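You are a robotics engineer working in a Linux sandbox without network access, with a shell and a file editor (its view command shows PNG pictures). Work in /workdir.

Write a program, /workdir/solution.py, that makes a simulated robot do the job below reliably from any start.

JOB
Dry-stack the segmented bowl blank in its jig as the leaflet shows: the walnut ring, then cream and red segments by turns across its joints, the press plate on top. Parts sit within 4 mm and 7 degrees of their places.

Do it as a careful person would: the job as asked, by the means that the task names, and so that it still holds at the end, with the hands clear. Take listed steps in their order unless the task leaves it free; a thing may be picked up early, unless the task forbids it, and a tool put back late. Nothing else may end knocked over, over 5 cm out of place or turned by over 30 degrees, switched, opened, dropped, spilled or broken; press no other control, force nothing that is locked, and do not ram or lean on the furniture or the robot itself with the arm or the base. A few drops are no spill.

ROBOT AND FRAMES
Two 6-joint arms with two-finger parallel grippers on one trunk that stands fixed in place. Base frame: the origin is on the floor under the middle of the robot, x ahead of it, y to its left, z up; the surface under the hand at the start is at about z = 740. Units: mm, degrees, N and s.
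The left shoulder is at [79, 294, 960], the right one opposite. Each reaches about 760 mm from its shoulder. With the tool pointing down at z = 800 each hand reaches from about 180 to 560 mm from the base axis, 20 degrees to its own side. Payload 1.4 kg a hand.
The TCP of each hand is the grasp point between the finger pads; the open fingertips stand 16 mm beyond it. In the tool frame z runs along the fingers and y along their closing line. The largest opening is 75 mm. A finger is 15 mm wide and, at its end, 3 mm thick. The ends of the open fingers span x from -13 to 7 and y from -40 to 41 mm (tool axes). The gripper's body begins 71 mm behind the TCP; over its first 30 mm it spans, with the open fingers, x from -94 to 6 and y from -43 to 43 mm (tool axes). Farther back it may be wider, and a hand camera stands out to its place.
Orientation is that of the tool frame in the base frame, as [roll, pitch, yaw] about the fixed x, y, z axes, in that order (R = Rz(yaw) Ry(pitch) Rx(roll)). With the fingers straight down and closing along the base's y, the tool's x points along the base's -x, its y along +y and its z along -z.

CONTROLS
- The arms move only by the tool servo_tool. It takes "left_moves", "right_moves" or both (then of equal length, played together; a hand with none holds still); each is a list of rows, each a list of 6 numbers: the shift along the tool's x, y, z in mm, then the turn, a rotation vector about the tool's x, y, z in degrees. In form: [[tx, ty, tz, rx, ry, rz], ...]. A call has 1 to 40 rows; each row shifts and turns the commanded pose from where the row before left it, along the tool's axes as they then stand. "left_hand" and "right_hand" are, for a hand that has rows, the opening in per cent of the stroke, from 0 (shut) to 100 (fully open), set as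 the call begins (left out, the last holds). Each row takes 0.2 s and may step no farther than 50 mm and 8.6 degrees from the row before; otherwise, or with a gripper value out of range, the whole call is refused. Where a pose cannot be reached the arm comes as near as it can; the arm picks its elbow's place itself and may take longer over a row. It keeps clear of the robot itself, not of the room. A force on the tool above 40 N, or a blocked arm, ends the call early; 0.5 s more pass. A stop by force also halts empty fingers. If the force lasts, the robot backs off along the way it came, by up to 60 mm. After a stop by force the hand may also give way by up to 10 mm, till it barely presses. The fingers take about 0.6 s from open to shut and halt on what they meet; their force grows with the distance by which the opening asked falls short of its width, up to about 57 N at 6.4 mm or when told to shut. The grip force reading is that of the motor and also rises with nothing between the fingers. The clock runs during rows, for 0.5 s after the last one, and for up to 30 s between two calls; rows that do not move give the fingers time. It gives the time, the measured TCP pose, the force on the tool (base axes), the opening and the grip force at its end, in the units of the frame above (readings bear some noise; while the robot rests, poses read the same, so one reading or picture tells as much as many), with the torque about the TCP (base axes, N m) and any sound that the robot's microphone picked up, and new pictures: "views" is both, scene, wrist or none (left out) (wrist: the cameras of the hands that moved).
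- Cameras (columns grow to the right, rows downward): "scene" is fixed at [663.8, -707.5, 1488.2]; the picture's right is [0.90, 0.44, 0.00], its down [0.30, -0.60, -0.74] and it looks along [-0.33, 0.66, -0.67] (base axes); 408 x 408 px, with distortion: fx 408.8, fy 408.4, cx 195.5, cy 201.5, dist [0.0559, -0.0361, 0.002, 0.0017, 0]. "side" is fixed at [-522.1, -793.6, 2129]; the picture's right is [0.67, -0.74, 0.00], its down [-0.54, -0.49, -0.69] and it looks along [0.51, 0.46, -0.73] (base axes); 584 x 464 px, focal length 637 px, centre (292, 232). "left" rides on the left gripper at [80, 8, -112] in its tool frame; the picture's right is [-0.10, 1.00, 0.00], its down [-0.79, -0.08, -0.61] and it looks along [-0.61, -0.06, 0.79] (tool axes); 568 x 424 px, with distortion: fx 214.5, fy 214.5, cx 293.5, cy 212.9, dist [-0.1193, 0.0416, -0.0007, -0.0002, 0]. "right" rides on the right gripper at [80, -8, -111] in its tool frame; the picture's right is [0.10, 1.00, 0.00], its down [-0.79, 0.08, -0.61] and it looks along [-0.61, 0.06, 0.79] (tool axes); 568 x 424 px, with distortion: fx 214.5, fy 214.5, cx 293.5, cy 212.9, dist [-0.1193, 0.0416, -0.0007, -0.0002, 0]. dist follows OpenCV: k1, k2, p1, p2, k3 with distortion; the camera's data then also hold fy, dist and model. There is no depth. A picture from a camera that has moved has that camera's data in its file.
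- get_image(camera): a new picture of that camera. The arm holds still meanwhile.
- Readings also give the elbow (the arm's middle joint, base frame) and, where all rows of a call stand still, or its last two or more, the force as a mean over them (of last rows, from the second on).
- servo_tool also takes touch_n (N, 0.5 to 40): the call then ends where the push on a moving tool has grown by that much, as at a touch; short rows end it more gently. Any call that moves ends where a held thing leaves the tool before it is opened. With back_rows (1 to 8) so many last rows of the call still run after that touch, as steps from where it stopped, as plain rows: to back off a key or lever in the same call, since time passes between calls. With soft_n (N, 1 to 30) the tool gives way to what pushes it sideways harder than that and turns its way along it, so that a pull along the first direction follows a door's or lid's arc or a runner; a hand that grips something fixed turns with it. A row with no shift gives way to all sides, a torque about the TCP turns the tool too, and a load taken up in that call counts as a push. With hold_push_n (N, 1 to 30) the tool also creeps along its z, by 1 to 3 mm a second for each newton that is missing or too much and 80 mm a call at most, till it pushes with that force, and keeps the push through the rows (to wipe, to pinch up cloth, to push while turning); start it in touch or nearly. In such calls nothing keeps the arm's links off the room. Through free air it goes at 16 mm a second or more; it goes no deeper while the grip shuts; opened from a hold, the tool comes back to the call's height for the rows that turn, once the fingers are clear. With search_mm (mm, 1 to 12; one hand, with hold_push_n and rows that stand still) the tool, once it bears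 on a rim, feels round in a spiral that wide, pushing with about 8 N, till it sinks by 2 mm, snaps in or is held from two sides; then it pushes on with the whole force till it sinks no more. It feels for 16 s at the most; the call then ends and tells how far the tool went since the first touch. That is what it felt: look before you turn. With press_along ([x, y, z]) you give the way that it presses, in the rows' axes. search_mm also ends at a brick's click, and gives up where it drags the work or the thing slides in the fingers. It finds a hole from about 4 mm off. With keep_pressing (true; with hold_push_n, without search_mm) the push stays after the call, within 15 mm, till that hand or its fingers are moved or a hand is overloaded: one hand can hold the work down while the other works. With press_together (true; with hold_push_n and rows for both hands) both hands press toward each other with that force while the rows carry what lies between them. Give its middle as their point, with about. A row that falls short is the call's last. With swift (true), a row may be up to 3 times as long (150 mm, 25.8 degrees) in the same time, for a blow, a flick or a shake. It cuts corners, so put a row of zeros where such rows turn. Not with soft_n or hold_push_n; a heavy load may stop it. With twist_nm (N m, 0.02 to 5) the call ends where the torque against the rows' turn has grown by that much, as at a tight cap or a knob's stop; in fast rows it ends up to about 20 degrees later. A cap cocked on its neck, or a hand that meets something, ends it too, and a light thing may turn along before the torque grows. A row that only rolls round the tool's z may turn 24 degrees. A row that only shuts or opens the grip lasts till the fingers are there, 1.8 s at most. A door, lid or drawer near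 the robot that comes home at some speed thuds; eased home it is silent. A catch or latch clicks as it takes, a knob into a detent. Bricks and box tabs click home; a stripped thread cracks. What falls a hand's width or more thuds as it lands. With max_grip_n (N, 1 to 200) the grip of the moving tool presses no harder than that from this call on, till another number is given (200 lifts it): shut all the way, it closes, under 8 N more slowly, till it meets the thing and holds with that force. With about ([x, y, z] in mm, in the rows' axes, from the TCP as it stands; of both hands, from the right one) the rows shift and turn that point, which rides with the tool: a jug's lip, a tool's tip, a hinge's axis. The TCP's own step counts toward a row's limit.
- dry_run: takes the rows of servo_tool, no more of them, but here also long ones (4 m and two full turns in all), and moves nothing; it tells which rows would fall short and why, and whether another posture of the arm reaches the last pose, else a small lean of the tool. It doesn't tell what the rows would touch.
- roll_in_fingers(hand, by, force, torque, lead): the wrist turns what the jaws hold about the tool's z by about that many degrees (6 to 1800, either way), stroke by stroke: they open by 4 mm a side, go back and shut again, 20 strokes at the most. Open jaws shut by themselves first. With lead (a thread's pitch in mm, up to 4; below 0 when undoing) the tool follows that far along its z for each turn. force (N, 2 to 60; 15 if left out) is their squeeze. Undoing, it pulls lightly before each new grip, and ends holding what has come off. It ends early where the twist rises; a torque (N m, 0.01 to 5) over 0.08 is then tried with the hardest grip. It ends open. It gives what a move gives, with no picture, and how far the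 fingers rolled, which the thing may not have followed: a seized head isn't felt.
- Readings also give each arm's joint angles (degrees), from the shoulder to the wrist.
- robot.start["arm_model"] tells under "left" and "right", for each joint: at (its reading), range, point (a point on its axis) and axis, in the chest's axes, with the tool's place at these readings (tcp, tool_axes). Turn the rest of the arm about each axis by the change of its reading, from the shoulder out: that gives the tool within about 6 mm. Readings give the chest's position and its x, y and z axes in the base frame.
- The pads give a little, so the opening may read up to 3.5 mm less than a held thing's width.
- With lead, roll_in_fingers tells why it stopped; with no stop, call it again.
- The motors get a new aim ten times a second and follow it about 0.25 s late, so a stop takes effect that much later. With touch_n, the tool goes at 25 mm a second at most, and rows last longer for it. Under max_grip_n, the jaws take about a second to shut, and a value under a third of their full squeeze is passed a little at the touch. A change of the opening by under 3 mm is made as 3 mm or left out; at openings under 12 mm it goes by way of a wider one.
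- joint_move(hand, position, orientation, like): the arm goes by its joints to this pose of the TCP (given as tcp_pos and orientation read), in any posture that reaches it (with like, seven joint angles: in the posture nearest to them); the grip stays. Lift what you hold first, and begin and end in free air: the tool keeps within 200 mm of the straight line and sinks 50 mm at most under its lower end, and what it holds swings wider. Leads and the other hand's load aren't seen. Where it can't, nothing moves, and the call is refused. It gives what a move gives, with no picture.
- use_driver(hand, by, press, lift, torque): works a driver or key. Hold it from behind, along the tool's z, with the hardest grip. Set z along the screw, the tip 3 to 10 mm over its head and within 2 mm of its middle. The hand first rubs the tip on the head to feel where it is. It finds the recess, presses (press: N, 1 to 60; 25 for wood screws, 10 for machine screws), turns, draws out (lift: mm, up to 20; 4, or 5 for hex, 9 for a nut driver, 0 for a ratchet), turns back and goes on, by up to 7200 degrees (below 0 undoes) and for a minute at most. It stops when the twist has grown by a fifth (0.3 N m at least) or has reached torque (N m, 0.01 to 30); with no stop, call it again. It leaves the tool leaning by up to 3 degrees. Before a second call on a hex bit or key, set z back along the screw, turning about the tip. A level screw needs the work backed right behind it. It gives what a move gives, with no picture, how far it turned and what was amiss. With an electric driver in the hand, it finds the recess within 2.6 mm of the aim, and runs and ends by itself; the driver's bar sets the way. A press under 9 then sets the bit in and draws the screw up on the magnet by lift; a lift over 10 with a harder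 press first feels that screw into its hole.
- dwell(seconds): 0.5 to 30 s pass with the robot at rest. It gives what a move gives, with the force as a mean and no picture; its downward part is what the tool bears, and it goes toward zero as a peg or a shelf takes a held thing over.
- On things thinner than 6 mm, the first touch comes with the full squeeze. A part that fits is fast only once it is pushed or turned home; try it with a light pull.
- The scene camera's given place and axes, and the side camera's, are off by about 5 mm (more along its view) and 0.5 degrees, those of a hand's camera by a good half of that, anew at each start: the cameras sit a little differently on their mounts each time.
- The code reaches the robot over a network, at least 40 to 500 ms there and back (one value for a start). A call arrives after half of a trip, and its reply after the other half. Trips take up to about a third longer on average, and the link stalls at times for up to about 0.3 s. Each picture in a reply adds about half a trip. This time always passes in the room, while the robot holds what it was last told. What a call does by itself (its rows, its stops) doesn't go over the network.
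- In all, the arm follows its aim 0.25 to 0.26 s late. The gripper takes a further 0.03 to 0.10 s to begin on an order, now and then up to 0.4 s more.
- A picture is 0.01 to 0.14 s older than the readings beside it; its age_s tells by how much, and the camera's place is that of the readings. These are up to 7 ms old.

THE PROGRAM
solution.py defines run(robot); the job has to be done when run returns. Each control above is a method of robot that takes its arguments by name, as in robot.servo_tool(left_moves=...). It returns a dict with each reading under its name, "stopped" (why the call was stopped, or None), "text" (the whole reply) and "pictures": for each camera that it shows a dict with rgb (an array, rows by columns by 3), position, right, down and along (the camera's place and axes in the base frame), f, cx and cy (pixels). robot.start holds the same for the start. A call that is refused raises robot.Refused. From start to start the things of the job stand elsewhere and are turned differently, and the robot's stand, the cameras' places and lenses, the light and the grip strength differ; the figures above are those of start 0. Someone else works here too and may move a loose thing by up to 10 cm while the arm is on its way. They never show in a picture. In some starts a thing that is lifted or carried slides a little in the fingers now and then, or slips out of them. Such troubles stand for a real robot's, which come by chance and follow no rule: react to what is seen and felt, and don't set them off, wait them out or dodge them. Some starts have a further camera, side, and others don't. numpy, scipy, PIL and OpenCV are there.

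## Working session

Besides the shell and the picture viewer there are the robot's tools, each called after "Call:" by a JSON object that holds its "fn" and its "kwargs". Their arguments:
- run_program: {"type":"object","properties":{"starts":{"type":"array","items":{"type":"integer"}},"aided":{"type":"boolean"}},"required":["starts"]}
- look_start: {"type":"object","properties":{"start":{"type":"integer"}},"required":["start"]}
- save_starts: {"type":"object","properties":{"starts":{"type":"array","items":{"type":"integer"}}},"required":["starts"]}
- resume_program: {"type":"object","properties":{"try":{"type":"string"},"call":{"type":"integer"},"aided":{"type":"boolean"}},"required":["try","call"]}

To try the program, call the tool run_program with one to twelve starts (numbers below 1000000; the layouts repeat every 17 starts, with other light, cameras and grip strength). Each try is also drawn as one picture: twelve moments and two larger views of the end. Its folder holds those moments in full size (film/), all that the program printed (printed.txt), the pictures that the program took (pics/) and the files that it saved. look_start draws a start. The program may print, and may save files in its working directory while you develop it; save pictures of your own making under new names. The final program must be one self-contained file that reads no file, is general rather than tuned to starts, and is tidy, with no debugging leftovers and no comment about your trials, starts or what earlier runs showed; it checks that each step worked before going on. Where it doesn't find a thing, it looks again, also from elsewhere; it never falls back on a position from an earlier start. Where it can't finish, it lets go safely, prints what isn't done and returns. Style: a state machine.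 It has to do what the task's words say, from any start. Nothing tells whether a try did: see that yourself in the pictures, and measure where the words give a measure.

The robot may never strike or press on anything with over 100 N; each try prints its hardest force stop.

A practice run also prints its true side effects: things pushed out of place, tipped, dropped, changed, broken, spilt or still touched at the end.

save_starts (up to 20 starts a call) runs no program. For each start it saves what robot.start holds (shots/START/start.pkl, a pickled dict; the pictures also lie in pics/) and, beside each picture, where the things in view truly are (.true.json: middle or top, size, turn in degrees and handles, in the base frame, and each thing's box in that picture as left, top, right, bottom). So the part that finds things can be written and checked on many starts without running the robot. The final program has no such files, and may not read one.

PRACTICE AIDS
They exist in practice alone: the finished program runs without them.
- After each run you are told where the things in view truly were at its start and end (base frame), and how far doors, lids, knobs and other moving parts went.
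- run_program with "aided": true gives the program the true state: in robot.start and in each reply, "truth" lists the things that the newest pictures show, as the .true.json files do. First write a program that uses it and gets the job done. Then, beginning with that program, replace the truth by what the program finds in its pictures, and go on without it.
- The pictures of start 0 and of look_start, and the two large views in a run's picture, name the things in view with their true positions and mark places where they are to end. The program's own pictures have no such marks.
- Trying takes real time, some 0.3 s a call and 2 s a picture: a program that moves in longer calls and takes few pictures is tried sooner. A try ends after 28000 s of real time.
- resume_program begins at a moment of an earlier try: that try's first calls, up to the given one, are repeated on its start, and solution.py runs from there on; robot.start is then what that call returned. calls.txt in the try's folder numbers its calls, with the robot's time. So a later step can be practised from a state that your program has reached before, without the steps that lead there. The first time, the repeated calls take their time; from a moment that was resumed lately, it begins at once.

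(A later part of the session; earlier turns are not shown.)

```bash
cd /workdir && sed -n 1,330p src/60_job.py
```

```text
# ----------------------------------------------------------------- the job

ALONG_PADS = np.array([1, 0, 1, 0, 1, 0])  # the shifts and the turn that shutting fingers leave as they are


def backed_off(tool, distance):
    """The tool drawn back as nearly upward as the part between its fingers allows."""
    return shift(distance * unit(Z - tool[2, 1] * tool[:3, 1])) @ tool


class Job:
    """The state machine. Each state is a method that returns the next one."""

    JIG_VIEWS = [(170, -100, 0), (145, -70, -20), (150, 0, -35), (200, 0, 0), (145, 70, -20), (170, 100, 0)]
    STACK_VIEWS = [(140, -80, -15), (140, 0, -30), (140, 80, -15)]
    TABLE_VIEWS = [(-20, 400, 0), (-30, 240, 6), (35, 250, 6), (20, 400, 0)]
    MOST_MISHAPS, MOST_MOVES, DRAWS_PER_STEP = 20, 70, 2

    def __init__(self, robot):
        self.arms = [Arm(robot, name) for name in ('left', 'right')]
        self.site = Site(self.arms)
        self.move = None
        self.hold = self.first_hold = None  # the held part's pose in the tool's frame: as last seen, as gripped
        self.touched_down = False
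        self.jig_home, self.draws = None, []
        self.step = next(iter(STEPS))
        self.calibrated = self.surveyed = False
        self.mishaps = self.moves = self.most_seated = self.idle_moves = 0

    def run(self):
        state = self.calibrate
        while state:
            try:
                state = state()
            except Mishap as mishap:
                print(f'{state.__name__}: {mishap}')
                self.mishaps += 1
                self.surveyed = False
                state = self.recover if self.mishaps < self.MOST_MISHAPS else self.finish

    # ---- states

    def calibrate(self):
        sightings = []
        for arm in self.arms:
            self.use(arm)
            arm.spread_fingers(STROKE)
            for height, roll, lean in self.JIG_VIEWS:
                view, fit = self.look_at_jig(height, roll * arm.side, lean)
                if fit.count > 90 and fit.support > 0.85:
                    sightings.append(Sighting(arm.calibration, arm.q, view, fit))
        if len(sightings) < len(self.JIG_VIEWS):
            raise Mishap('too few clear views of the jig')
        table = calibrate([arm.calibration for arm in self.arms], sightings)
        for arm in self.arms:
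            arm.table = table
        self.site.move_jig(sightings[-1].pose)
        self.calibrated = True
        return self.survey

    def survey(self):
        """Finds every part anew, from ever more sides till all are found."""
        site, views = self.site, []
        site.parts = [part for part in site.parts if site.on_jig(part)]
        for roll in (0, 75, -75):
            for arm in sorted(self.arms, key=lambda arm: arm is not self.arm):
                self.use(arm)
                arm.spread_fingers(STROKE)
                views.append(self.look_at_jig(150, roll, -10)[0])
                arm.spread_fingers(0)
                for yaw, reach, lean in self.TABLE_VIEWS:
                    point = arm_base(arm.side) + reach * direction(yaw * arm.side)
                    arm.travel(arm.vantage(point, 210, roll, lean))
                    views.append(arm.look())
            site.ground = Ground(views, self.arm.table)
            loose = site.find_loose(views)
            if len(site.parts) + sum(part.merit > 0.72 for part in loose) == sum(map(len, STEPS.values())):
                break
        site.parts += loose
        self.surveyed = True
        return self.plan

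    def plan(self):
        site = self.site
        if not self.surveyed:
            return self.survey
        if site.next_step() != self.step:
            return self.verify
        if self.step is None or self.moves == self.MOST_MOVES:
            return self.finish
        self.move = self.jig_move()
        if self.move:
            return self.draw_jig
        seated = len(site.progress()[0])
        if seated > self.most_seated:
            self.most_seated, self.idle_moves = seated, 0
        moves = possible_moves(site, whim=max(self.idle_moves - 1, 0))
        self.move = next((move for move in moves if np.isfinite(move.cost)), None)
        if self.move is None:
            self.mishaps += self.MOST_MISHAPS // 4
            raise Mishap('no part that is needed next can be taken to its place')
        self.moves += 1
        self.idle_moves += 1
        return self.approach

    def verify(self):
        """Looks the stack over from several sides."""
        site = self.site
        self.arm.spread_fingers(STROKE)
        sights = [self.look_at_jig(height, roll * self.arm.side, lean) for height, roll, lean in self.STACK_VIEWS]
        for view, fit in sights:
            view.correct(site.jig.pose @ inverse(fit.pose))
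        views = [view for view, _ in sights]
        doubtful = [part for part in site.exposed() if not site.find_again(views, part)]
        site.find_seated(views)
        lost = [part.kind for part in doubtful if not self.look_for(part)]
        if lost:
            raise Mishap(f"gone from the stack: {', '.join(lost)}")
        self.step = site.next_step()
        return self.plan

    def draw_jig(self):
        """Slides the jig over the table by its pin; the hand is sent farther by as much as it lags."""
        site, move, arm = self.site, self.move, self.move.arm
        self.draws.append(self.step)
        self.track_jig(self.hover())
        if site.jig.gap(move.origin[:3, 3]) > 10:
            return self.plan
        if self.jig_home is None:
            self.jig_home = site.jig.position
        self.reach_for(site.jig.pose @ move.grip)
        arm.spread_fingers(0, rows=6)
        aim, on_pin = arm.pose, (site.jig.pose - arm.pose)[:3, 3]
        for _ in range(3):
            self.feel_hold()
            lag = (move.goal() - site.jig.pose)[:3, 3] * (X + Y)
            if np.linalg.norm(lag) > 6:
                aim = shift(lag) @ aim
                arm.glide(aim, 3)
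                site.move_jig(shift((arm.pose[:3, 3] + on_pin - site.jig.position) * (X + Y)) @ site.jig.pose)
        arm.relax()
        self.open_and_leave()
        return self.verify

    def approach(self):
        move, part = self.move, self.move.part
        view = self.hover()
        if self.site.on_jig(part):
            self.track_jig(view)
        if not (self.site.find_again([view], part) or self.look_for(part)):
            raise Mishap(f'the {part.kind} part is not where it was')
        turned = np.linalg.norm(step_between(move.origin, part.pose)[3:])
        return self.grip if turned < 12 and self.can_hold(part.pose, move.grip) else self.plan

    def grip(self):
        move, arm = self.move, self.arm
        tool = move.part.pose @ move.grip
        self.reach_for(tool)
        arm.spread_fingers(0, rows=6)
        miss = step_between(np.eye(4), inverse(arm.pose) @ tool)
        self.hold = self.first_hold = moved(np.eye(4), miss * ALONG_PADS) @ inverse(move.grip)
        self.touched_down = False
        self.feel_hold()
        arm.glide(backed_off(tool, 24), 7)
        return self.carry

    def carry(self):
        move, arm = self.move, self.arm
        arm.travel(self.tool_for(0 * Z), carry(self.hold, move.part.shape.corners))
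        self.feel_hold()
        if not move.in_jig:
            return self.set_aside
        view = arm.look()
        self.hold = self.first_hold = find_slide(view, move.part.shape, self.first_hold)
        self.take_aim(view)
        swung = np.linalg.norm(step_between(inverse(move.grip), self.hold)[3:])
        if swung > 8 or not self.can_hold(move.goal(), inverse(self.hold), least_room=-1.5):
            raise Mishap('the part cannot be put in its place as it is held')
        return self.fit_plate if move.part.kind == 'plate' else self.fit_segment

    def fit_segment(self):
        """Goes down outside the ring, slides in between the neighbours over the fence, and sets down."""
        ledge = WAY_INTO_RING * Y + (FENCE_HEIGHT if self.move.part.kind == 'walnut' else 0) * Z
        above = (ledge + 4) * Z
        self.bring(WAY_INTO_RING, 1.5, 2.5)
        self.touch_down(ledge)
        self.bring(ledge * Y + above, 1.0, 1.2)
        self.steer(ledge * Y + above, 0.9)
        self.bring(3 * Y + above, 0.9, 1.2)
        self.arm.settle(self.tool_for(above), 0.7, 1.5)
        self.lower(above, 0.6)
        return self.release

    def fit_plate(self):
        above = (PIN_HEIGHT - 2 * THICKNESS + 3) * Z
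        self.bring(above, 0.7, 1.2)
        self.lower(above, 0.5)
        return self.release

    def set_aside(self):
        self.bring(22 * Z, 3.0, 3.0)
        self.arm.glide(self.tool_for(-3 * Z), 4)
        return self.release

    def release(self):
        self.move.part.pose = self.arm.pose @ self.hold
        self.hold = None
        self.open_and_leave()
        return self.inspect

    def inspect(self):
        """Checks that the part lies where it was put and that the others in the jig still do."""
        site, arm, part = self.site, self.arm, self.move.part
        if not self.move.in_jig:
            arm.glide(arm.lifted(arm.pose))
            if not (site.find_again([arm.look()], part) or self.look_for(part)):
                raise Mishap(f'the {part.kind} part is not where it was put')
            return self.plan
        view, _ = self.look_at_jig(135, np.clip(arm.side * arm.q[5], -100, 100), 0)
        seen = {other: site.measure([view], other, anyhow=False) for other in site.exposed() if site.shows(view, other)}
        if part not in seen or not all(found.merit > FAIR and site.in_a_place(found) for found in seen.values()):
            return self.verify
        for other, found in seen.items():
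            other.pose = found.pose
        return self.plan

    def recover(self):
        """Takes a part that is still held to a free spot; otherwise frees the hand."""
        arm, move = self.arm, self.move
        if self.hold is not None and self.feels_part():
            spots = Options.on_table(self.site, move.part, Grips([inverse(self.hold)], [0], move.width), move.origin)
            efforts = spots.efforts[:, self.arms.index(arm), 0]
            move.aim_at(spots, efforts.argmin() if np.isfinite(efforts).any() else -1)
            return self.carry
        if self.hold is not None:
            self.site.parts.remove(move.part)
            self.hold = None
        if 5 < arm.opening < STROKE - 2 * FINGER_ROOM and arm.squeeze > 5:
            arm.spread_fingers(arm.opening + 2 * FINGER_ROOM)
        arm.glide(arm.lifted(backed_off(arm.pose, 15)), 7)
        return self.verify if self.calibrated else self.calibrate

    def finish(self):
        for step in (self.let_go, *(arm.park for arm in self.arms)):
            try:
                step()
            except Mishap as mishap:
                print(f'finish: {mishap}')
        empty = self.site.progress()[1] if self.site.jig else STEPS
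        for kind, places in empty.items():
            print(f'not done: {len(places)} x {kind} not in place')
        if not empty:
            print('The blank is stacked and the press plate is on.')

    # ---- steps that states share

    def use(self, arm):
        for other in self.arms:
            if other is not arm:
                other.park()
        self.arm = arm

    def look_at_jig(self, height, roll, lean):
        """A view of the jig and its fit; where the jig isn't seen, it is sought all over the table."""
        arm, site = self.arm, self.site
        poses = [arm.vantage(site.jig.position, height, roll, lean)] if site.jig else []
        poses += [arm.vantage(np.array([330, y, 0]), 250, side_roll) for side_roll in (0, 70) for y in (100, -50, 250)]
        for pose in poses:
            arm.travel(pose)
            view = arm.look()
            fit = site.track_jig(view) if self.calibrated else find_jig(view, site.jig and site.jig.pose)
            if fit:
                site.move_jig(fit.pose)
                return view, fit
        raise Mishap('the jig is not to be seen')

    def track_jig(self, view):
        if not self.site.track_jig(view):
            raise Mishap('the jig is not where it was')

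    def look_for(self, part):
        """Looks for a part from straight above, from up to three sides, and forgets it if it isn't there."""
        merit = 0.0
        for roll in (0, 80, -80):
            if merit < FAIR:
                view = self.arm.look_down_on(part.position, roll)
                if self.site.on_jig(part):
                    self.track_jig(view)
                merit = self.site.find_again([view], part, max(merit, DOUBTFUL)) or merit
        if not merit:
            self.site.parts.remove(part)
        return merit > 0

    def jig_move(self):
        """A move of the jig into the arms' reach or, before the plate goes on, back to about where it stood."""
        def from_home(place):
            return 0 if self.jig_home is None else max(np.linalg.norm(place - self.jig_home) - JIG_LEFT_OFF, 0)

        site = self.site
        way = site.way_for_jig(from_home if self.step == 'plate' else site.out_of_reach)
        if way is None or self.draws.count(self.step) == self.DRAWS_PER_STEP:
            return None
        grips, end = Grips.of(site.jig), shift(way) @ site.jig.pose
        move = Move(site.jig, Options.as_it_lies(site, site.jig, grips),
                    Options(site, grips, [end], [site.effort(end, grips, [])]))
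        return move if np.isfinite(move.cost) else None

    def hover(self):
        """Takes the open hand to above the part that is to be moved, and looks."""
        move = self.move
        self.use(move.arm)
        move.arm.spread_fingers(move.width + 2 * FINGER_ROOM)
        move.arm.travel(move.part.pose @ move.grip)
        move.arm.anchor()
        return move.arm.look()

    def reach_for(self, tool):
        """Brings the open fingers down round a part."""
        above = backed_off(tool, 26)
        self.arm.travel(tool)
        self.arm.glide(above)
        self.arm.settle(above, 2.0, 3.0)
        self.arm.glide(tool, 7)
        miss = step_between(self.arm.pose, tool)
        if miss[2] > -5:
            miss = self.arm.settle(tool, 1.8, 1.2)
        if np.linalg.norm(miss[:3]) > 4:
```

```bash
cd /workdir && sed -n 331,700p src/60_job.py
```

```text
            raise Mishap('the fingers are blocked on their way to the part')

    def open_and_leave(self):
        self.arm.spread_fingers(self.move.width + 2 * FINGER_ROOM)
        self.arm.glide(backed_off(self.arm.pose, 28), 6)

    def let_go(self):
        """Lowers what is still held till it rests on something, and lets go."""
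        if self.hold is not None and self.feels_part():
            down = (-4 * self.arm.pose[2, :3]).tolist() + [0.0] * 3
            try:
                self.arm.send([down] * 30, touch_n=6)
            except Mishap:
                pass
            self.arm.anchor()
            self.open_and_leave()

    def can_hold(self, pose, grip, least_room=0.0):
        grips = Grips([grip], [0], self.move.width)
        effort = self.site.effort(pose, grips, self.site.others(self.move.part), least_room=least_room, leeway=3)
        return np.isfinite(effort[self.arms.index(self.arm), 0])

    def feels_part(self):
        return 4 < self.arm.opening < self.move.width + 6

    def feel_hold(self):
        if not self.feels_part():
            raise Mishap(f'the fingers do not hold the {self.move.part.kind} part')

    def take_aim(self, view):
        """Tells from the view where the jig is and, till a touch has told it better, how the part is held."""
        self.feel_hold()
        part = self.move.part
        others = [other for other in self.site.parts if other is not part and other.gap(view.tool[:3, 3]) < 80]
        fit = locate(view, part.shape, view.tool @ self.first_hold, hold_doubt(view.tool), others)
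        if fit.support < 0.5 and fit.count >= FEWEST_PIECES:
            raise Mishap('the part lies askew in the fingers')
        if fit.support > 0.65 and not self.touched_down:
            self.hold = inverse(view.tool) @ fit.pose
        part.pose = view.tool @ self.hold
        self.track_jig(view)

    def touch_down(self, offset):
        """Rests the part on a ledge. Its height there tells how far it is from the camera, as no picture does."""
        part = self.move.part
        self.arm.glide(self.tool_for(offset - 10 * Z), 4)
        view = self.arm.look()
        self.take_aim(view)
        sight, gap = part.position - view.eye, part.position[2] - self.move.goal(offset)[2, 3]
        if abs(gap) > 7:
            raise Mishap('the part does not come to rest beside its place')
        self.hold = inverse(view.tool) @ shift(-sight * gap / sight[2]) @ part.pose
        self.touched_down = True

    def tool_for(self, offset):
        """The tool's pose that has the held part at this offset from its goal."""
        return self.move.goal(offset) @ inverse(self.hold)

    def bring(self, offset, level, height):
        tool = self.tool_for(offset)
        self.arm.glide(tool, 12 if np.linalg.norm((tool - self.arm.pose)[:3, 3]) > 20 else 4)
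        if np.linalg.norm(self.arm.settle(tool, level, height)[:3]) > 4:
            raise Mishap('the part is blocked on its way')

    def steer(self, offset, level):
        """Corrects the held part's place by pictures till it is within the tolerance."""
        for _ in range(3):
            self.take_aim(self.arm.look())
            miss = step_between(self.arm.pose, self.tool_for(offset))
            if np.linalg.norm(miss) > 4:
                self.bring(offset, level, 1.2)
                continue
            if np.hypot(*miss[:2]) > 1.3 * level:
                self.arm.settle(self.tool_for(offset), level, 1.2)
            if np.hypot(*miss[:2]) < 2.2 * level:
                return

    def lower(self, above, level):
        """Presses the part lightly into its place, and aims anew if it comes to rest too high or aside."""
        for attempt in range(3):
            if attempt:
                self.bring(above, level, 1.5)
            self.steer(above, level)
            self.arm.glide(self.tool_for(-6 * Z), 3)
            self.feel_hold()
            miss = step_between(self.tool_for(0 * Z), self.arm.pose)
            if miss[2] < 3.5 + attempt and np.hypot(*miss[:2]) < 1.6 + 0.5 * attempt:
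                self.arm.relax()
                return
        raise Mishap('the part does not go down into its place')


def run(robot):
    Job(robot).run()
```

```bash
cd /workdir && cat src/20_vision.py src/30_calibration.py
```

```text
# ---------------------------------------------------------------- pictures

WORKPLACE = np.array([[130.0, -560.0], [720.0, 700.0]])
CELL = 3.0
GRID = np.dstack(np.meshgrid(*(np.arange(low, high, CELL) for low, high in WORKPLACE.T), indexing='ij'))
FAINT_EDGE = 0.07
JOINT = 2.0  # between like parts that lie nearer than this, no edge need show


def ramp(value, start, end):
    return np.clip((value - start) / (end - start), 0, 1)


def disc(radius):
    return cv2.getStructuringElement(cv2.MORPH_ELLIPSE, (2 * radius + 1,) * 2)


class Lens:
    def __init__(self, picture):
        self.focal = np.array([picture['f'], picture.get('fy', picture['f'])])
        self.centre = np.array([picture['cx'], picture['cy']])
        self.distortion = np.array(picture.get('dist', np.zeros(5)), float)
        self.height, self.width = picture['rgb'].shape[:2]
        pixels = np.dstack(np.meshgrid(np.arange(self.width), np.arange(self.height)))
        flat = (pixels - self.centre) / self.focal
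        for _ in range(30):
            flat += 0.6 * (pixels - self.pixels(np.dstack([flat, np.ones(flat.shape[:2])]))) / self.focal
        self.rays = np.dstack([flat, np.ones(flat.shape[:2])])

    def pixels(self, points):
        """Where points, given in the camera's frame, show."""
        x, y = np.moveaxis(points[..., :2] / np.maximum(points[..., 2:], 1e-3), -1, 0).clip(-3, 3)
        k1, k2, p1, p2, k3 = self.distortion
        r = x * x + y * y
        gain = 1 + r * (k1 + r * (k2 + r * k3))
        return self.centre + self.focal * np.stack([x * gain + 2 * p1 * x * y + p2 * (r + 2 * x * x),
                                                    y * gain + p1 * (r + 2 * y * y) + 2 * p2 * x * y], -1)


def sample(image, pixels):
    """The image's values at fractional pixel places."""
    flat = pixels.reshape(len(pixels), -1, 2).astype(np.float32)
    values = cv2.remap(image, flat, None, cv2.INTER_LINEAR, borderMode=cv2.BORDER_REPLICATE)
    return values.reshape(pixels.shape[:-1] + image.shape[2:])


class View:
    """A hand camera's picture, with the camera's place and how well each pixel matches each tint."""

    def __init__(self, rgb, lens, tool, mount, opening, table):
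        self.lens, self.tool, self.table = lens, tool, table
        self.pose = tool @ mount
        self.eye = self.pose[:3, 3]
        self.image = np.log(rgb.astype(np.float32) + 12)
        hand = np.zeros(rgb.shape[:2], np.uint8)
        for solid in finger_solids(opening) + PALM:
            outline = lens.pixels(carry(inverse(mount), solid)).clip(-2000, 2000)
            cv2.fillConvexPoly(hand, cv2.convexHull(outline.round().astype(np.int32)), 1)
        self.unobstructed = cv2.dilate(hand, disc(3)) == 0
        self.unobstructed[:3] = self.unobstructed[-3:] = False
        self.unobstructed[:, :3] = self.unobstructed[:, -3:] = False
        self.rays = (lens.rays @ self.pose[:3, :3].T).astype(np.float32)
        x, y = np.moveaxis(self.level(BEAM[1, 2]), -1, 0)
        self.unobstructed &= (x > BEAM[1, 0] + 2) | (np.abs(y) > BEAM[1, 1] + 2)
        ground = self.level(table)
        self.workplace = self.unobstructed & np.all((ground > WORKPLACE[0]) & (ground < WORKPLACE[1]), -1)
        self.tints = self.classify()
        self.blurred = {}

    def level(self, height):
        """Where each pixel's ray comes down to this height."""
        drop = max(self.eye[2] - height, 0)
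        return self.eye[:2] + self.rays[..., :2] * (drop / np.maximum(-self.rays[..., 2:], 1e-3))

    def classify(self):
        """Colours are taken relative to the table's wood, which cancels light and colour cast."""
        r, g, b = cv2.split(cv2.GaussianBlur(self.image, (0, 0), 0.7))
        redness, yellowness, light = r - g, g - b, g
        wood = self.workplace & (r - b > 0.3) & (r - b < 1.0) & (redness < 0.4) & (redness > 0.05) & (light > 4.3)
        if wood.sum() < 200:
            wood = self.unobstructed
        redness, yellowness, light = (channel - np.median(channel[wood]) for channel in (redness, yellowness, light))
        hue = redness + yellowness
        print_strokes = cv2.morphologyEx(light, cv2.MORPH_BLACKHAT, disc(4))
        return {
            'fence': ramp(redness, 0.08, 0.2) * ramp(yellowness, 0.02, 0.15) * ramp(light, -1.0, -0.7),
            'white': ramp(yellowness, -0.17, -0.23) * ramp(light, 0.0, 0.2),
            'tray': ramp(redness, -0.12, -0.18) * ramp(light, 0.2, 0.0) * ramp(light, -1.2, -0.9),
            'walnut': ramp(redness, -0.06, 0.0) * ramp(redness, 0.35, 0.25) * ramp(light, 0.2, 0.0) * np.maximum(
                ramp(redness - yellowness, 0.06, 0.13), ramp(light, -0.7, -1.0) * ramp(redness, 0.0, 0.06)),
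            'red': ramp(redness, 0.25, 0.4) * ramp(redness - yellowness, 0.2, 0.4),
            'cream': ramp(hue, -0.05, -0.11) * ramp(hue - 0.15 * light, -0.5, -0.4) * ramp(yellowness, -0.22, -0.17)
            * ramp(light, -1.0, -0.7) * ramp(print_strokes, 0.2, 0.1),
            'plate': ramp(light, -0.05, 0.3) * ramp(hue, -0.22, -0.14),
            'table': ramp(np.hypot(redness, yellowness), 0.09, 0.05) * ramp(np.abs(light), 0.6, 0.45),
            'plain': np.zeros_like(light),
        }

    def correct(self, change):
        """Takes the camera to have been elsewhere by this much."""
        self.tool, self.pose = change @ self.tool, change @ self.pose
        self.eye, self.rays = self.pose[:3, 3], self.rays @ change[:3, :3].T

    def project(self, points):
        return self.lens.pixels((points - self.eye) @ self.pose[:3, :3])

    def shows(self, pixels):
        column, row = np.moveaxis(pixels.round().astype(int), -1, 0)
        return self.unobstructed[row.clip(0, self.lens.height - 1), column.clip(0, self.lens.width - 1)]

    def shows_all(self, points):
        return ((points - self.eye) @ self.pose[:3, 2]).min() > 10 and self.shows(self.project(points)).all()

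    def overhead(self, layer, height):
        """A layer of the picture as seen from above on a level plane, and where that is in view."""
        points = np.dstack([GRID, np.full(GRID.shape[:2], height)])
        pixels = self.project(points)
        return sample(layer, pixels), self.shows(pixels) & (unit(points - self.eye) @ self.pose[:3, 2] > 0.4)

    def smooth(self, name, blur):
        """A tint, or for 'edges' the tensor of the colour gradients, blurred."""
        if (name, blur) not in self.blurred:
            if name == 'edges':
                dx, dy = (cv2.Sobel(self.image, -1, *order, scale=1 / 8) for order in ((1, 0), (0, 1)))
                layer = np.dstack([(dx * dx).sum(-1), (2 * dx * dy).sum(-1), (dy * dy).sum(-1)])
                layer /= layer[..., :1] + layer[..., 2:] + FAINT_EDGE ** 2
            else:
                layer = self.tints[name].astype(np.float32)
            self.blurred[name, blur] = cv2.GaussianBlur(layer, (0, 0), blur)
        return self.blurred[name, blur]


# ----------------------------------------------------------- shape fitting

class Outline:
    """The pieces of a shape's edges that a view shows, and how they move when its pose does."""

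    def __init__(self, view, shape, pose, others):
        eye = carry(inverse(pose), view.eye)
        sight = eye - shape.points
        scale = view.lens.focal[0] / np.linalg.norm(sight, axis=1)
        facing = np.stack([(unit(sight) * n).sum(1) for n in (shape.normals, shape.others)])
        breadth = facing * shape.spans * scale
        border = facing.min(0) <= 0
        chosen = np.flatnonzero(facing.max(0) > 0)
        points = carry(pose, shape.points[chosen])
        keep = view.shows(view.project(points))
        if len(shape.solids) > 1:
            keep &= ~shape.hides(shape.points[chosen], eye, -0.7)
        afloat = points + 2 * unit(view.eye - points)
        for other in others:
            back = inverse(other.pose)
            keep &= ~other.shape.hides(carry(back, afloat), carry(back, view.eye), 0.5)
            if other.shape is shape:
                keep &= other.distance(points) > JOINT
        chosen, points = chosen[keep], points[keep]
        self.count = len(chosen)
        self.border, self.tints = border[chosen], shape.tints[chosen]
        self.pixels = view.project(points)
        gradient = np.stack([view.project(points + 0.1 * axis) - self.pixels for axis in (X, Y, Z)], -1) / 0.1
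        self.along = unit(np.einsum('nij,nj->ni', gradient, shape.tangents[chosen] @ pose[:3, :3].T))
        outward = np.einsum('nij,nj->ni', gradient, (shape.normals + shape.others)[chosen] @ pose[:3, :3].T)
        self.across = self.along[:, ::-1] * [-1, 1]
        self.across *= np.where((self.across * outward).sum(1) < 0, -1, 1)[:, None]
        arms = np.radians(points - pose[:3, 3])
        self.motion = np.concatenate([gradient, np.cross(arms[:, None], gradient)], -1)
        narrow = np.where(border, breadth.max(0), breadth.min(0))[chosen]
        self.noise = 0.35 + np.where(narrow < 3, 0.6 * narrow, 0)

    def match(self, view, steps, blur):
        """For each trial step of the pose, how well edges and tints agree with the picture."""
        pixels = self.pixels[:, None] + np.einsum('nik,sk->nsi', self.motion, steps)
        x, y = self.across.T
        tensor = sample(view.smooth('edges', blur), pixels)
        score = np.einsum('nsk,nk->ns', tensor, np.c_[x * x, x * y, y * y] - 0.25 * np.array([1, 0, 1]))
        gap = (1 + blur) * self.across[:, None]
        for tint in set(self.tints):
            these = (self.tints == tint) & self.border
            if these.any():
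                layer = view.smooth(tint, blur)
                score[these] += sample(layer, (pixels - gap)[these]) - sample(layer, (pixels + gap)[these])
        return score.mean(0)

    def offsets(self, view, reach):
        """How far across each piece the best edge of the picture lies, and how clear it is."""
        places = np.arange(-reach - 1.0, reach + 1.1, 0.25)
        pixels = (self.pixels[:, None, None] + places[:, None, None] * self.across[:, None, None]
                  + np.array([-1.5, -0.5, 0.5, 1.5])[:, None] * self.along[:, None, None])
        profile = sample(view.image, pixels).mean(2)
        profile = np.exp(profile / 2)
        strength = np.linalg.norm(profile[:, 6:] - profile[:, :-6], axis=-1) / profile.mean((1, 2))[:, None] / 0.75
        before, here, after = strength[:, :-2], strength[:, 1:-1], strength[:, 2:]
        places = places[4:-4]
        worth = (here >= before) * (here > after) * here / (here + 2 * FAINT_EDGE) * np.exp(-(places / reach) ** 2)
        best = (np.arange(self.count), worth.argmax(1))
        curve = np.minimum(before[best] - 2 * here[best] + after[best], -1e-6)
        offset = places[best[1]] + 0.125 * np.clip((before[best] - after[best]) / curve, -2, 2)
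        return offset, ramp(here[best], 0.4 * FAINT_EDGE, 1.5 * FAINT_EDGE) * (worth[best] > 0)


class Fit:
    def __init__(self, pose, covariance, support=0.0, count=0, information=None):
        self.pose, self.covariance, self.information = pose, covariance, information
        self.support, self.count = support, count


FEWEST_PIECES = 8
TRIALS = np.random.default_rng(0).standard_normal((500, 6))
TRIALS = np.vstack([np.zeros(6), TRIALS, -TRIALS])


def search(view, shape, prior, covariance, others=()):
    """A rough pose: the best of many drawn round the prior one, in ever narrower rounds."""
    pose, scatter, stiffness = prior, covariance, np.linalg.inv(covariance)
    for _ in range(6):
        outline = Outline(view, shape, pose, others)
        if outline.count < FEWEST_PIECES:
            break
        width = np.sqrt(np.einsum('nik,kl,nil->', outline.motion, scatter, outline.motion) / outline.count / 2)
        steps = TRIALS @ np.linalg.cholesky(scatter).T
        total = steps + step_between(prior, pose)
        score = (outline.match(view, steps, 3.0 if width > 6 else 1.6 if width > 2.5 else 0.8)
                 - 0.008 * np.einsum('sk,kl,sl->s', total, stiffness, total))
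        best = steps[np.argsort(-score)[:30]]
        pose, scatter = moved(pose, best[:10].mean(0)), np.cov(best.T) + 0.05 * scatter
        if width < 1.5:
            break
    return pose


def refine(view, shape, pose, prior, covariance, others=()):
    """Draws the shape's edges onto the picture's and weighs that against the prior pose."""
    stiffness = np.linalg.inv(covariance)
    for reach in (3.0, 2.5, 2.0, 1.5, 1.5):
        outline = Outline(view, shape, pose, others)
        if outline.count < FEWEST_PIECES:
            return Fit(prior, covariance, count=outline.count)
        offset, clearness = outline.offsets(view, reach)
        rows = np.einsum('ni,nik->nk', outline.across, outline.motion)
        pull, step = stiffness @ step_between(pose, prior), np.zeros(6)
        for _ in range(3):
            miss = offset - rows @ step
            weight = clearness / outline.noise ** 2 / (1 + (miss / (0.4 * reach)) ** 2) ** 2
            information = rows.T @ (rows * weight[:, None])
            step = np.linalg.solve(information + stiffness, rows.T @ (weight * offset) + pull)
        pose = moved(pose, step)
    support = np.mean(clearness * ramp(np.abs(miss) / outline.noise, 3.5, 1.5))
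    return Fit(pose, np.linalg.inv(information + stiffness), support, outline.count, information)


def locate(view, shape, prior, covariance, others=()):
    return refine(view, shape, search(view, shape, prior, covariance, others), prior, covariance, others)


# ------------------------------------------------------------- calibration

NOMINAL_TABLE = 740.0
JOINT_PLAY = np.array([0.14, 0.06, 0.06, 0.08, 0.08, 0.08])


class Calibration:
    """How an arm and its camera truly lie.

    The values are the joints' offsets (6), the error of the TCP at a middle
    pose (3), the tilt of the arm's base (2) and the error of the camera's mount (6).
    """

    TYPICAL = np.r_[0, 0.75, 0.15, np.zeros(7), -0.65, np.zeros(6)]
    DEVIATIONS = np.array([0.5, 0.4, 0.6, 2.5, 2.5, 2.5, 2, 2, 2, 0.3, 0.3, 2.5, 2.5, 2.5, 0.25, 0.25, 0.15])

    def __init__(self, side, given_mount):
        self.side, self.given_mount = side, given_mount
        self.middle = hand_pose([400, 300 * side, 820], 0)
        self.middle_joints = backward(side, self.middle)
        self.mount_prior = np.zeros(6), np.diag(1 / self.DEVIATIONS[11:])
        self.adopt(self.TYPICAL)

    def adopt(self, values):
        self.values = values.copy()
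        self.mount = moved(self.given_mount, values[11:])
        self.base = turn([*values[9:11], 0])
        self.base[:3, 3] = self.middle[:3, 3] + values[6:9] - self.tool(self.middle_joints)[:3, 3]

    def correction(self, q):
        """The joints' offsets, and the sag of the wrist under the gripper's weight."""
        sag = np.zeros_like(q)
        sag[..., 3] = 0.5 * np.sin(np.radians(q[..., 1:4].sum(-1)))
        sag[..., 4] = 0.38 * np.cos(np.radians(q[..., 4]))
        return self.values[:6] + sag

    def tool(self, q):
        return self.base @ forward(self.side, q + self.correction(q))

    def joints(self, poses):
        """The joint readings at which the tool truly has these poses."""
        true = backward(self.side, inverse(self.base) @ poses)
        return true - self.correction(true - self.correction(true))

    def prior_residuals(self):
        mean, root = self.mount_prior
        return np.r_[((self.values - self.TYPICAL) / self.DEVIATIONS)[:11], root @ (self.values[11:] - mean)]

    def jacobian(self, q, ahead=np.eye(4)):
        """How a frame that rides on the tool moves for a degree of each joint."""
        here = self.tool(q) @ ahead
        return np.array([step_between(here, self.tool(q + 0.01 * e) @ ahead) / 0.01 for e in np.eye(6)]).T


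class Sighting:
    """The jig's pose before one arm's camera."""

    def __init__(self, calibration, q, view, fit):
        self.calibration, self.q = calibration, q
        self.jig = inverse(view.pose) @ fit.pose
        play = calibration.jacobian(q, calibration.mount @ self.jig) * JOINT_PLAY
        doubt = np.linalg.inv(fit.information + 1e-4 * np.eye(6)) + play @ play.T + spread(.2, .2, .4, .1, .1, .1)
        self.root = np.linalg.inv(np.linalg.cholesky(doubt))

    @property
    def pose(self):
        return self.calibration.tool(self.q) @ self.calibration.mount @ self.jig


def tempered(residuals, limit):
    return residuals / np.sqrt(1 + np.sum(residuals ** 2, -1, keepdims=True) / limit ** 2)


def calibrate(calibrations, sightings):
    """Makes the jig lie level and, unless it was moved, in one place. Returns the table's height."""
    size = len(Calibration.DEVIATIONS)
    first_place = 2 * size + 1

    def residuals(unknowns, slack):
        for k, calibration in enumerate(calibrations):
            calibration.adopt(unknowns[k * size:(k + 1) * size])
        table, places = unknowns[2 * size], unknowns[first_place:].reshape(-1, 3)
        misses = [s.root @ step_between(shift([x, y, table + JIG_HEIGHT]) @ turn(yaw * Z), s.pose)
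                  for s, (x, y, yaw) in zip(sightings, places)]
        return np.concatenate([*(c.prior_residuals() for c in calibrations), [(table - NOMINAL_TABLE) / 2],
                               tempered(np.array(misses), 6 + 10 * slack).ravel(),
                               tempered(np.diff(places, axis=0) / slack, 5).ravel()])

    poses = [s.pose for s in sightings]
    yaws = np.unwrap([heading(pose[:3, 0]) for pose in poses], period=360)
    unknowns = np.concatenate([*(c.values for c in calibrations), [NOMINAL_TABLE],
                               *([*pose[:2, 3], yaw] for pose, yaw in zip(poses, yaws))])
    for slack in (4.0, 1.0, 0.3):
        unknowns = least_squares(residuals, unknowns, args=(slack,), max_nfev=6, x_scale='jac').x
    residuals(unknowns, slack)
    return unknowns[2 * size]
```

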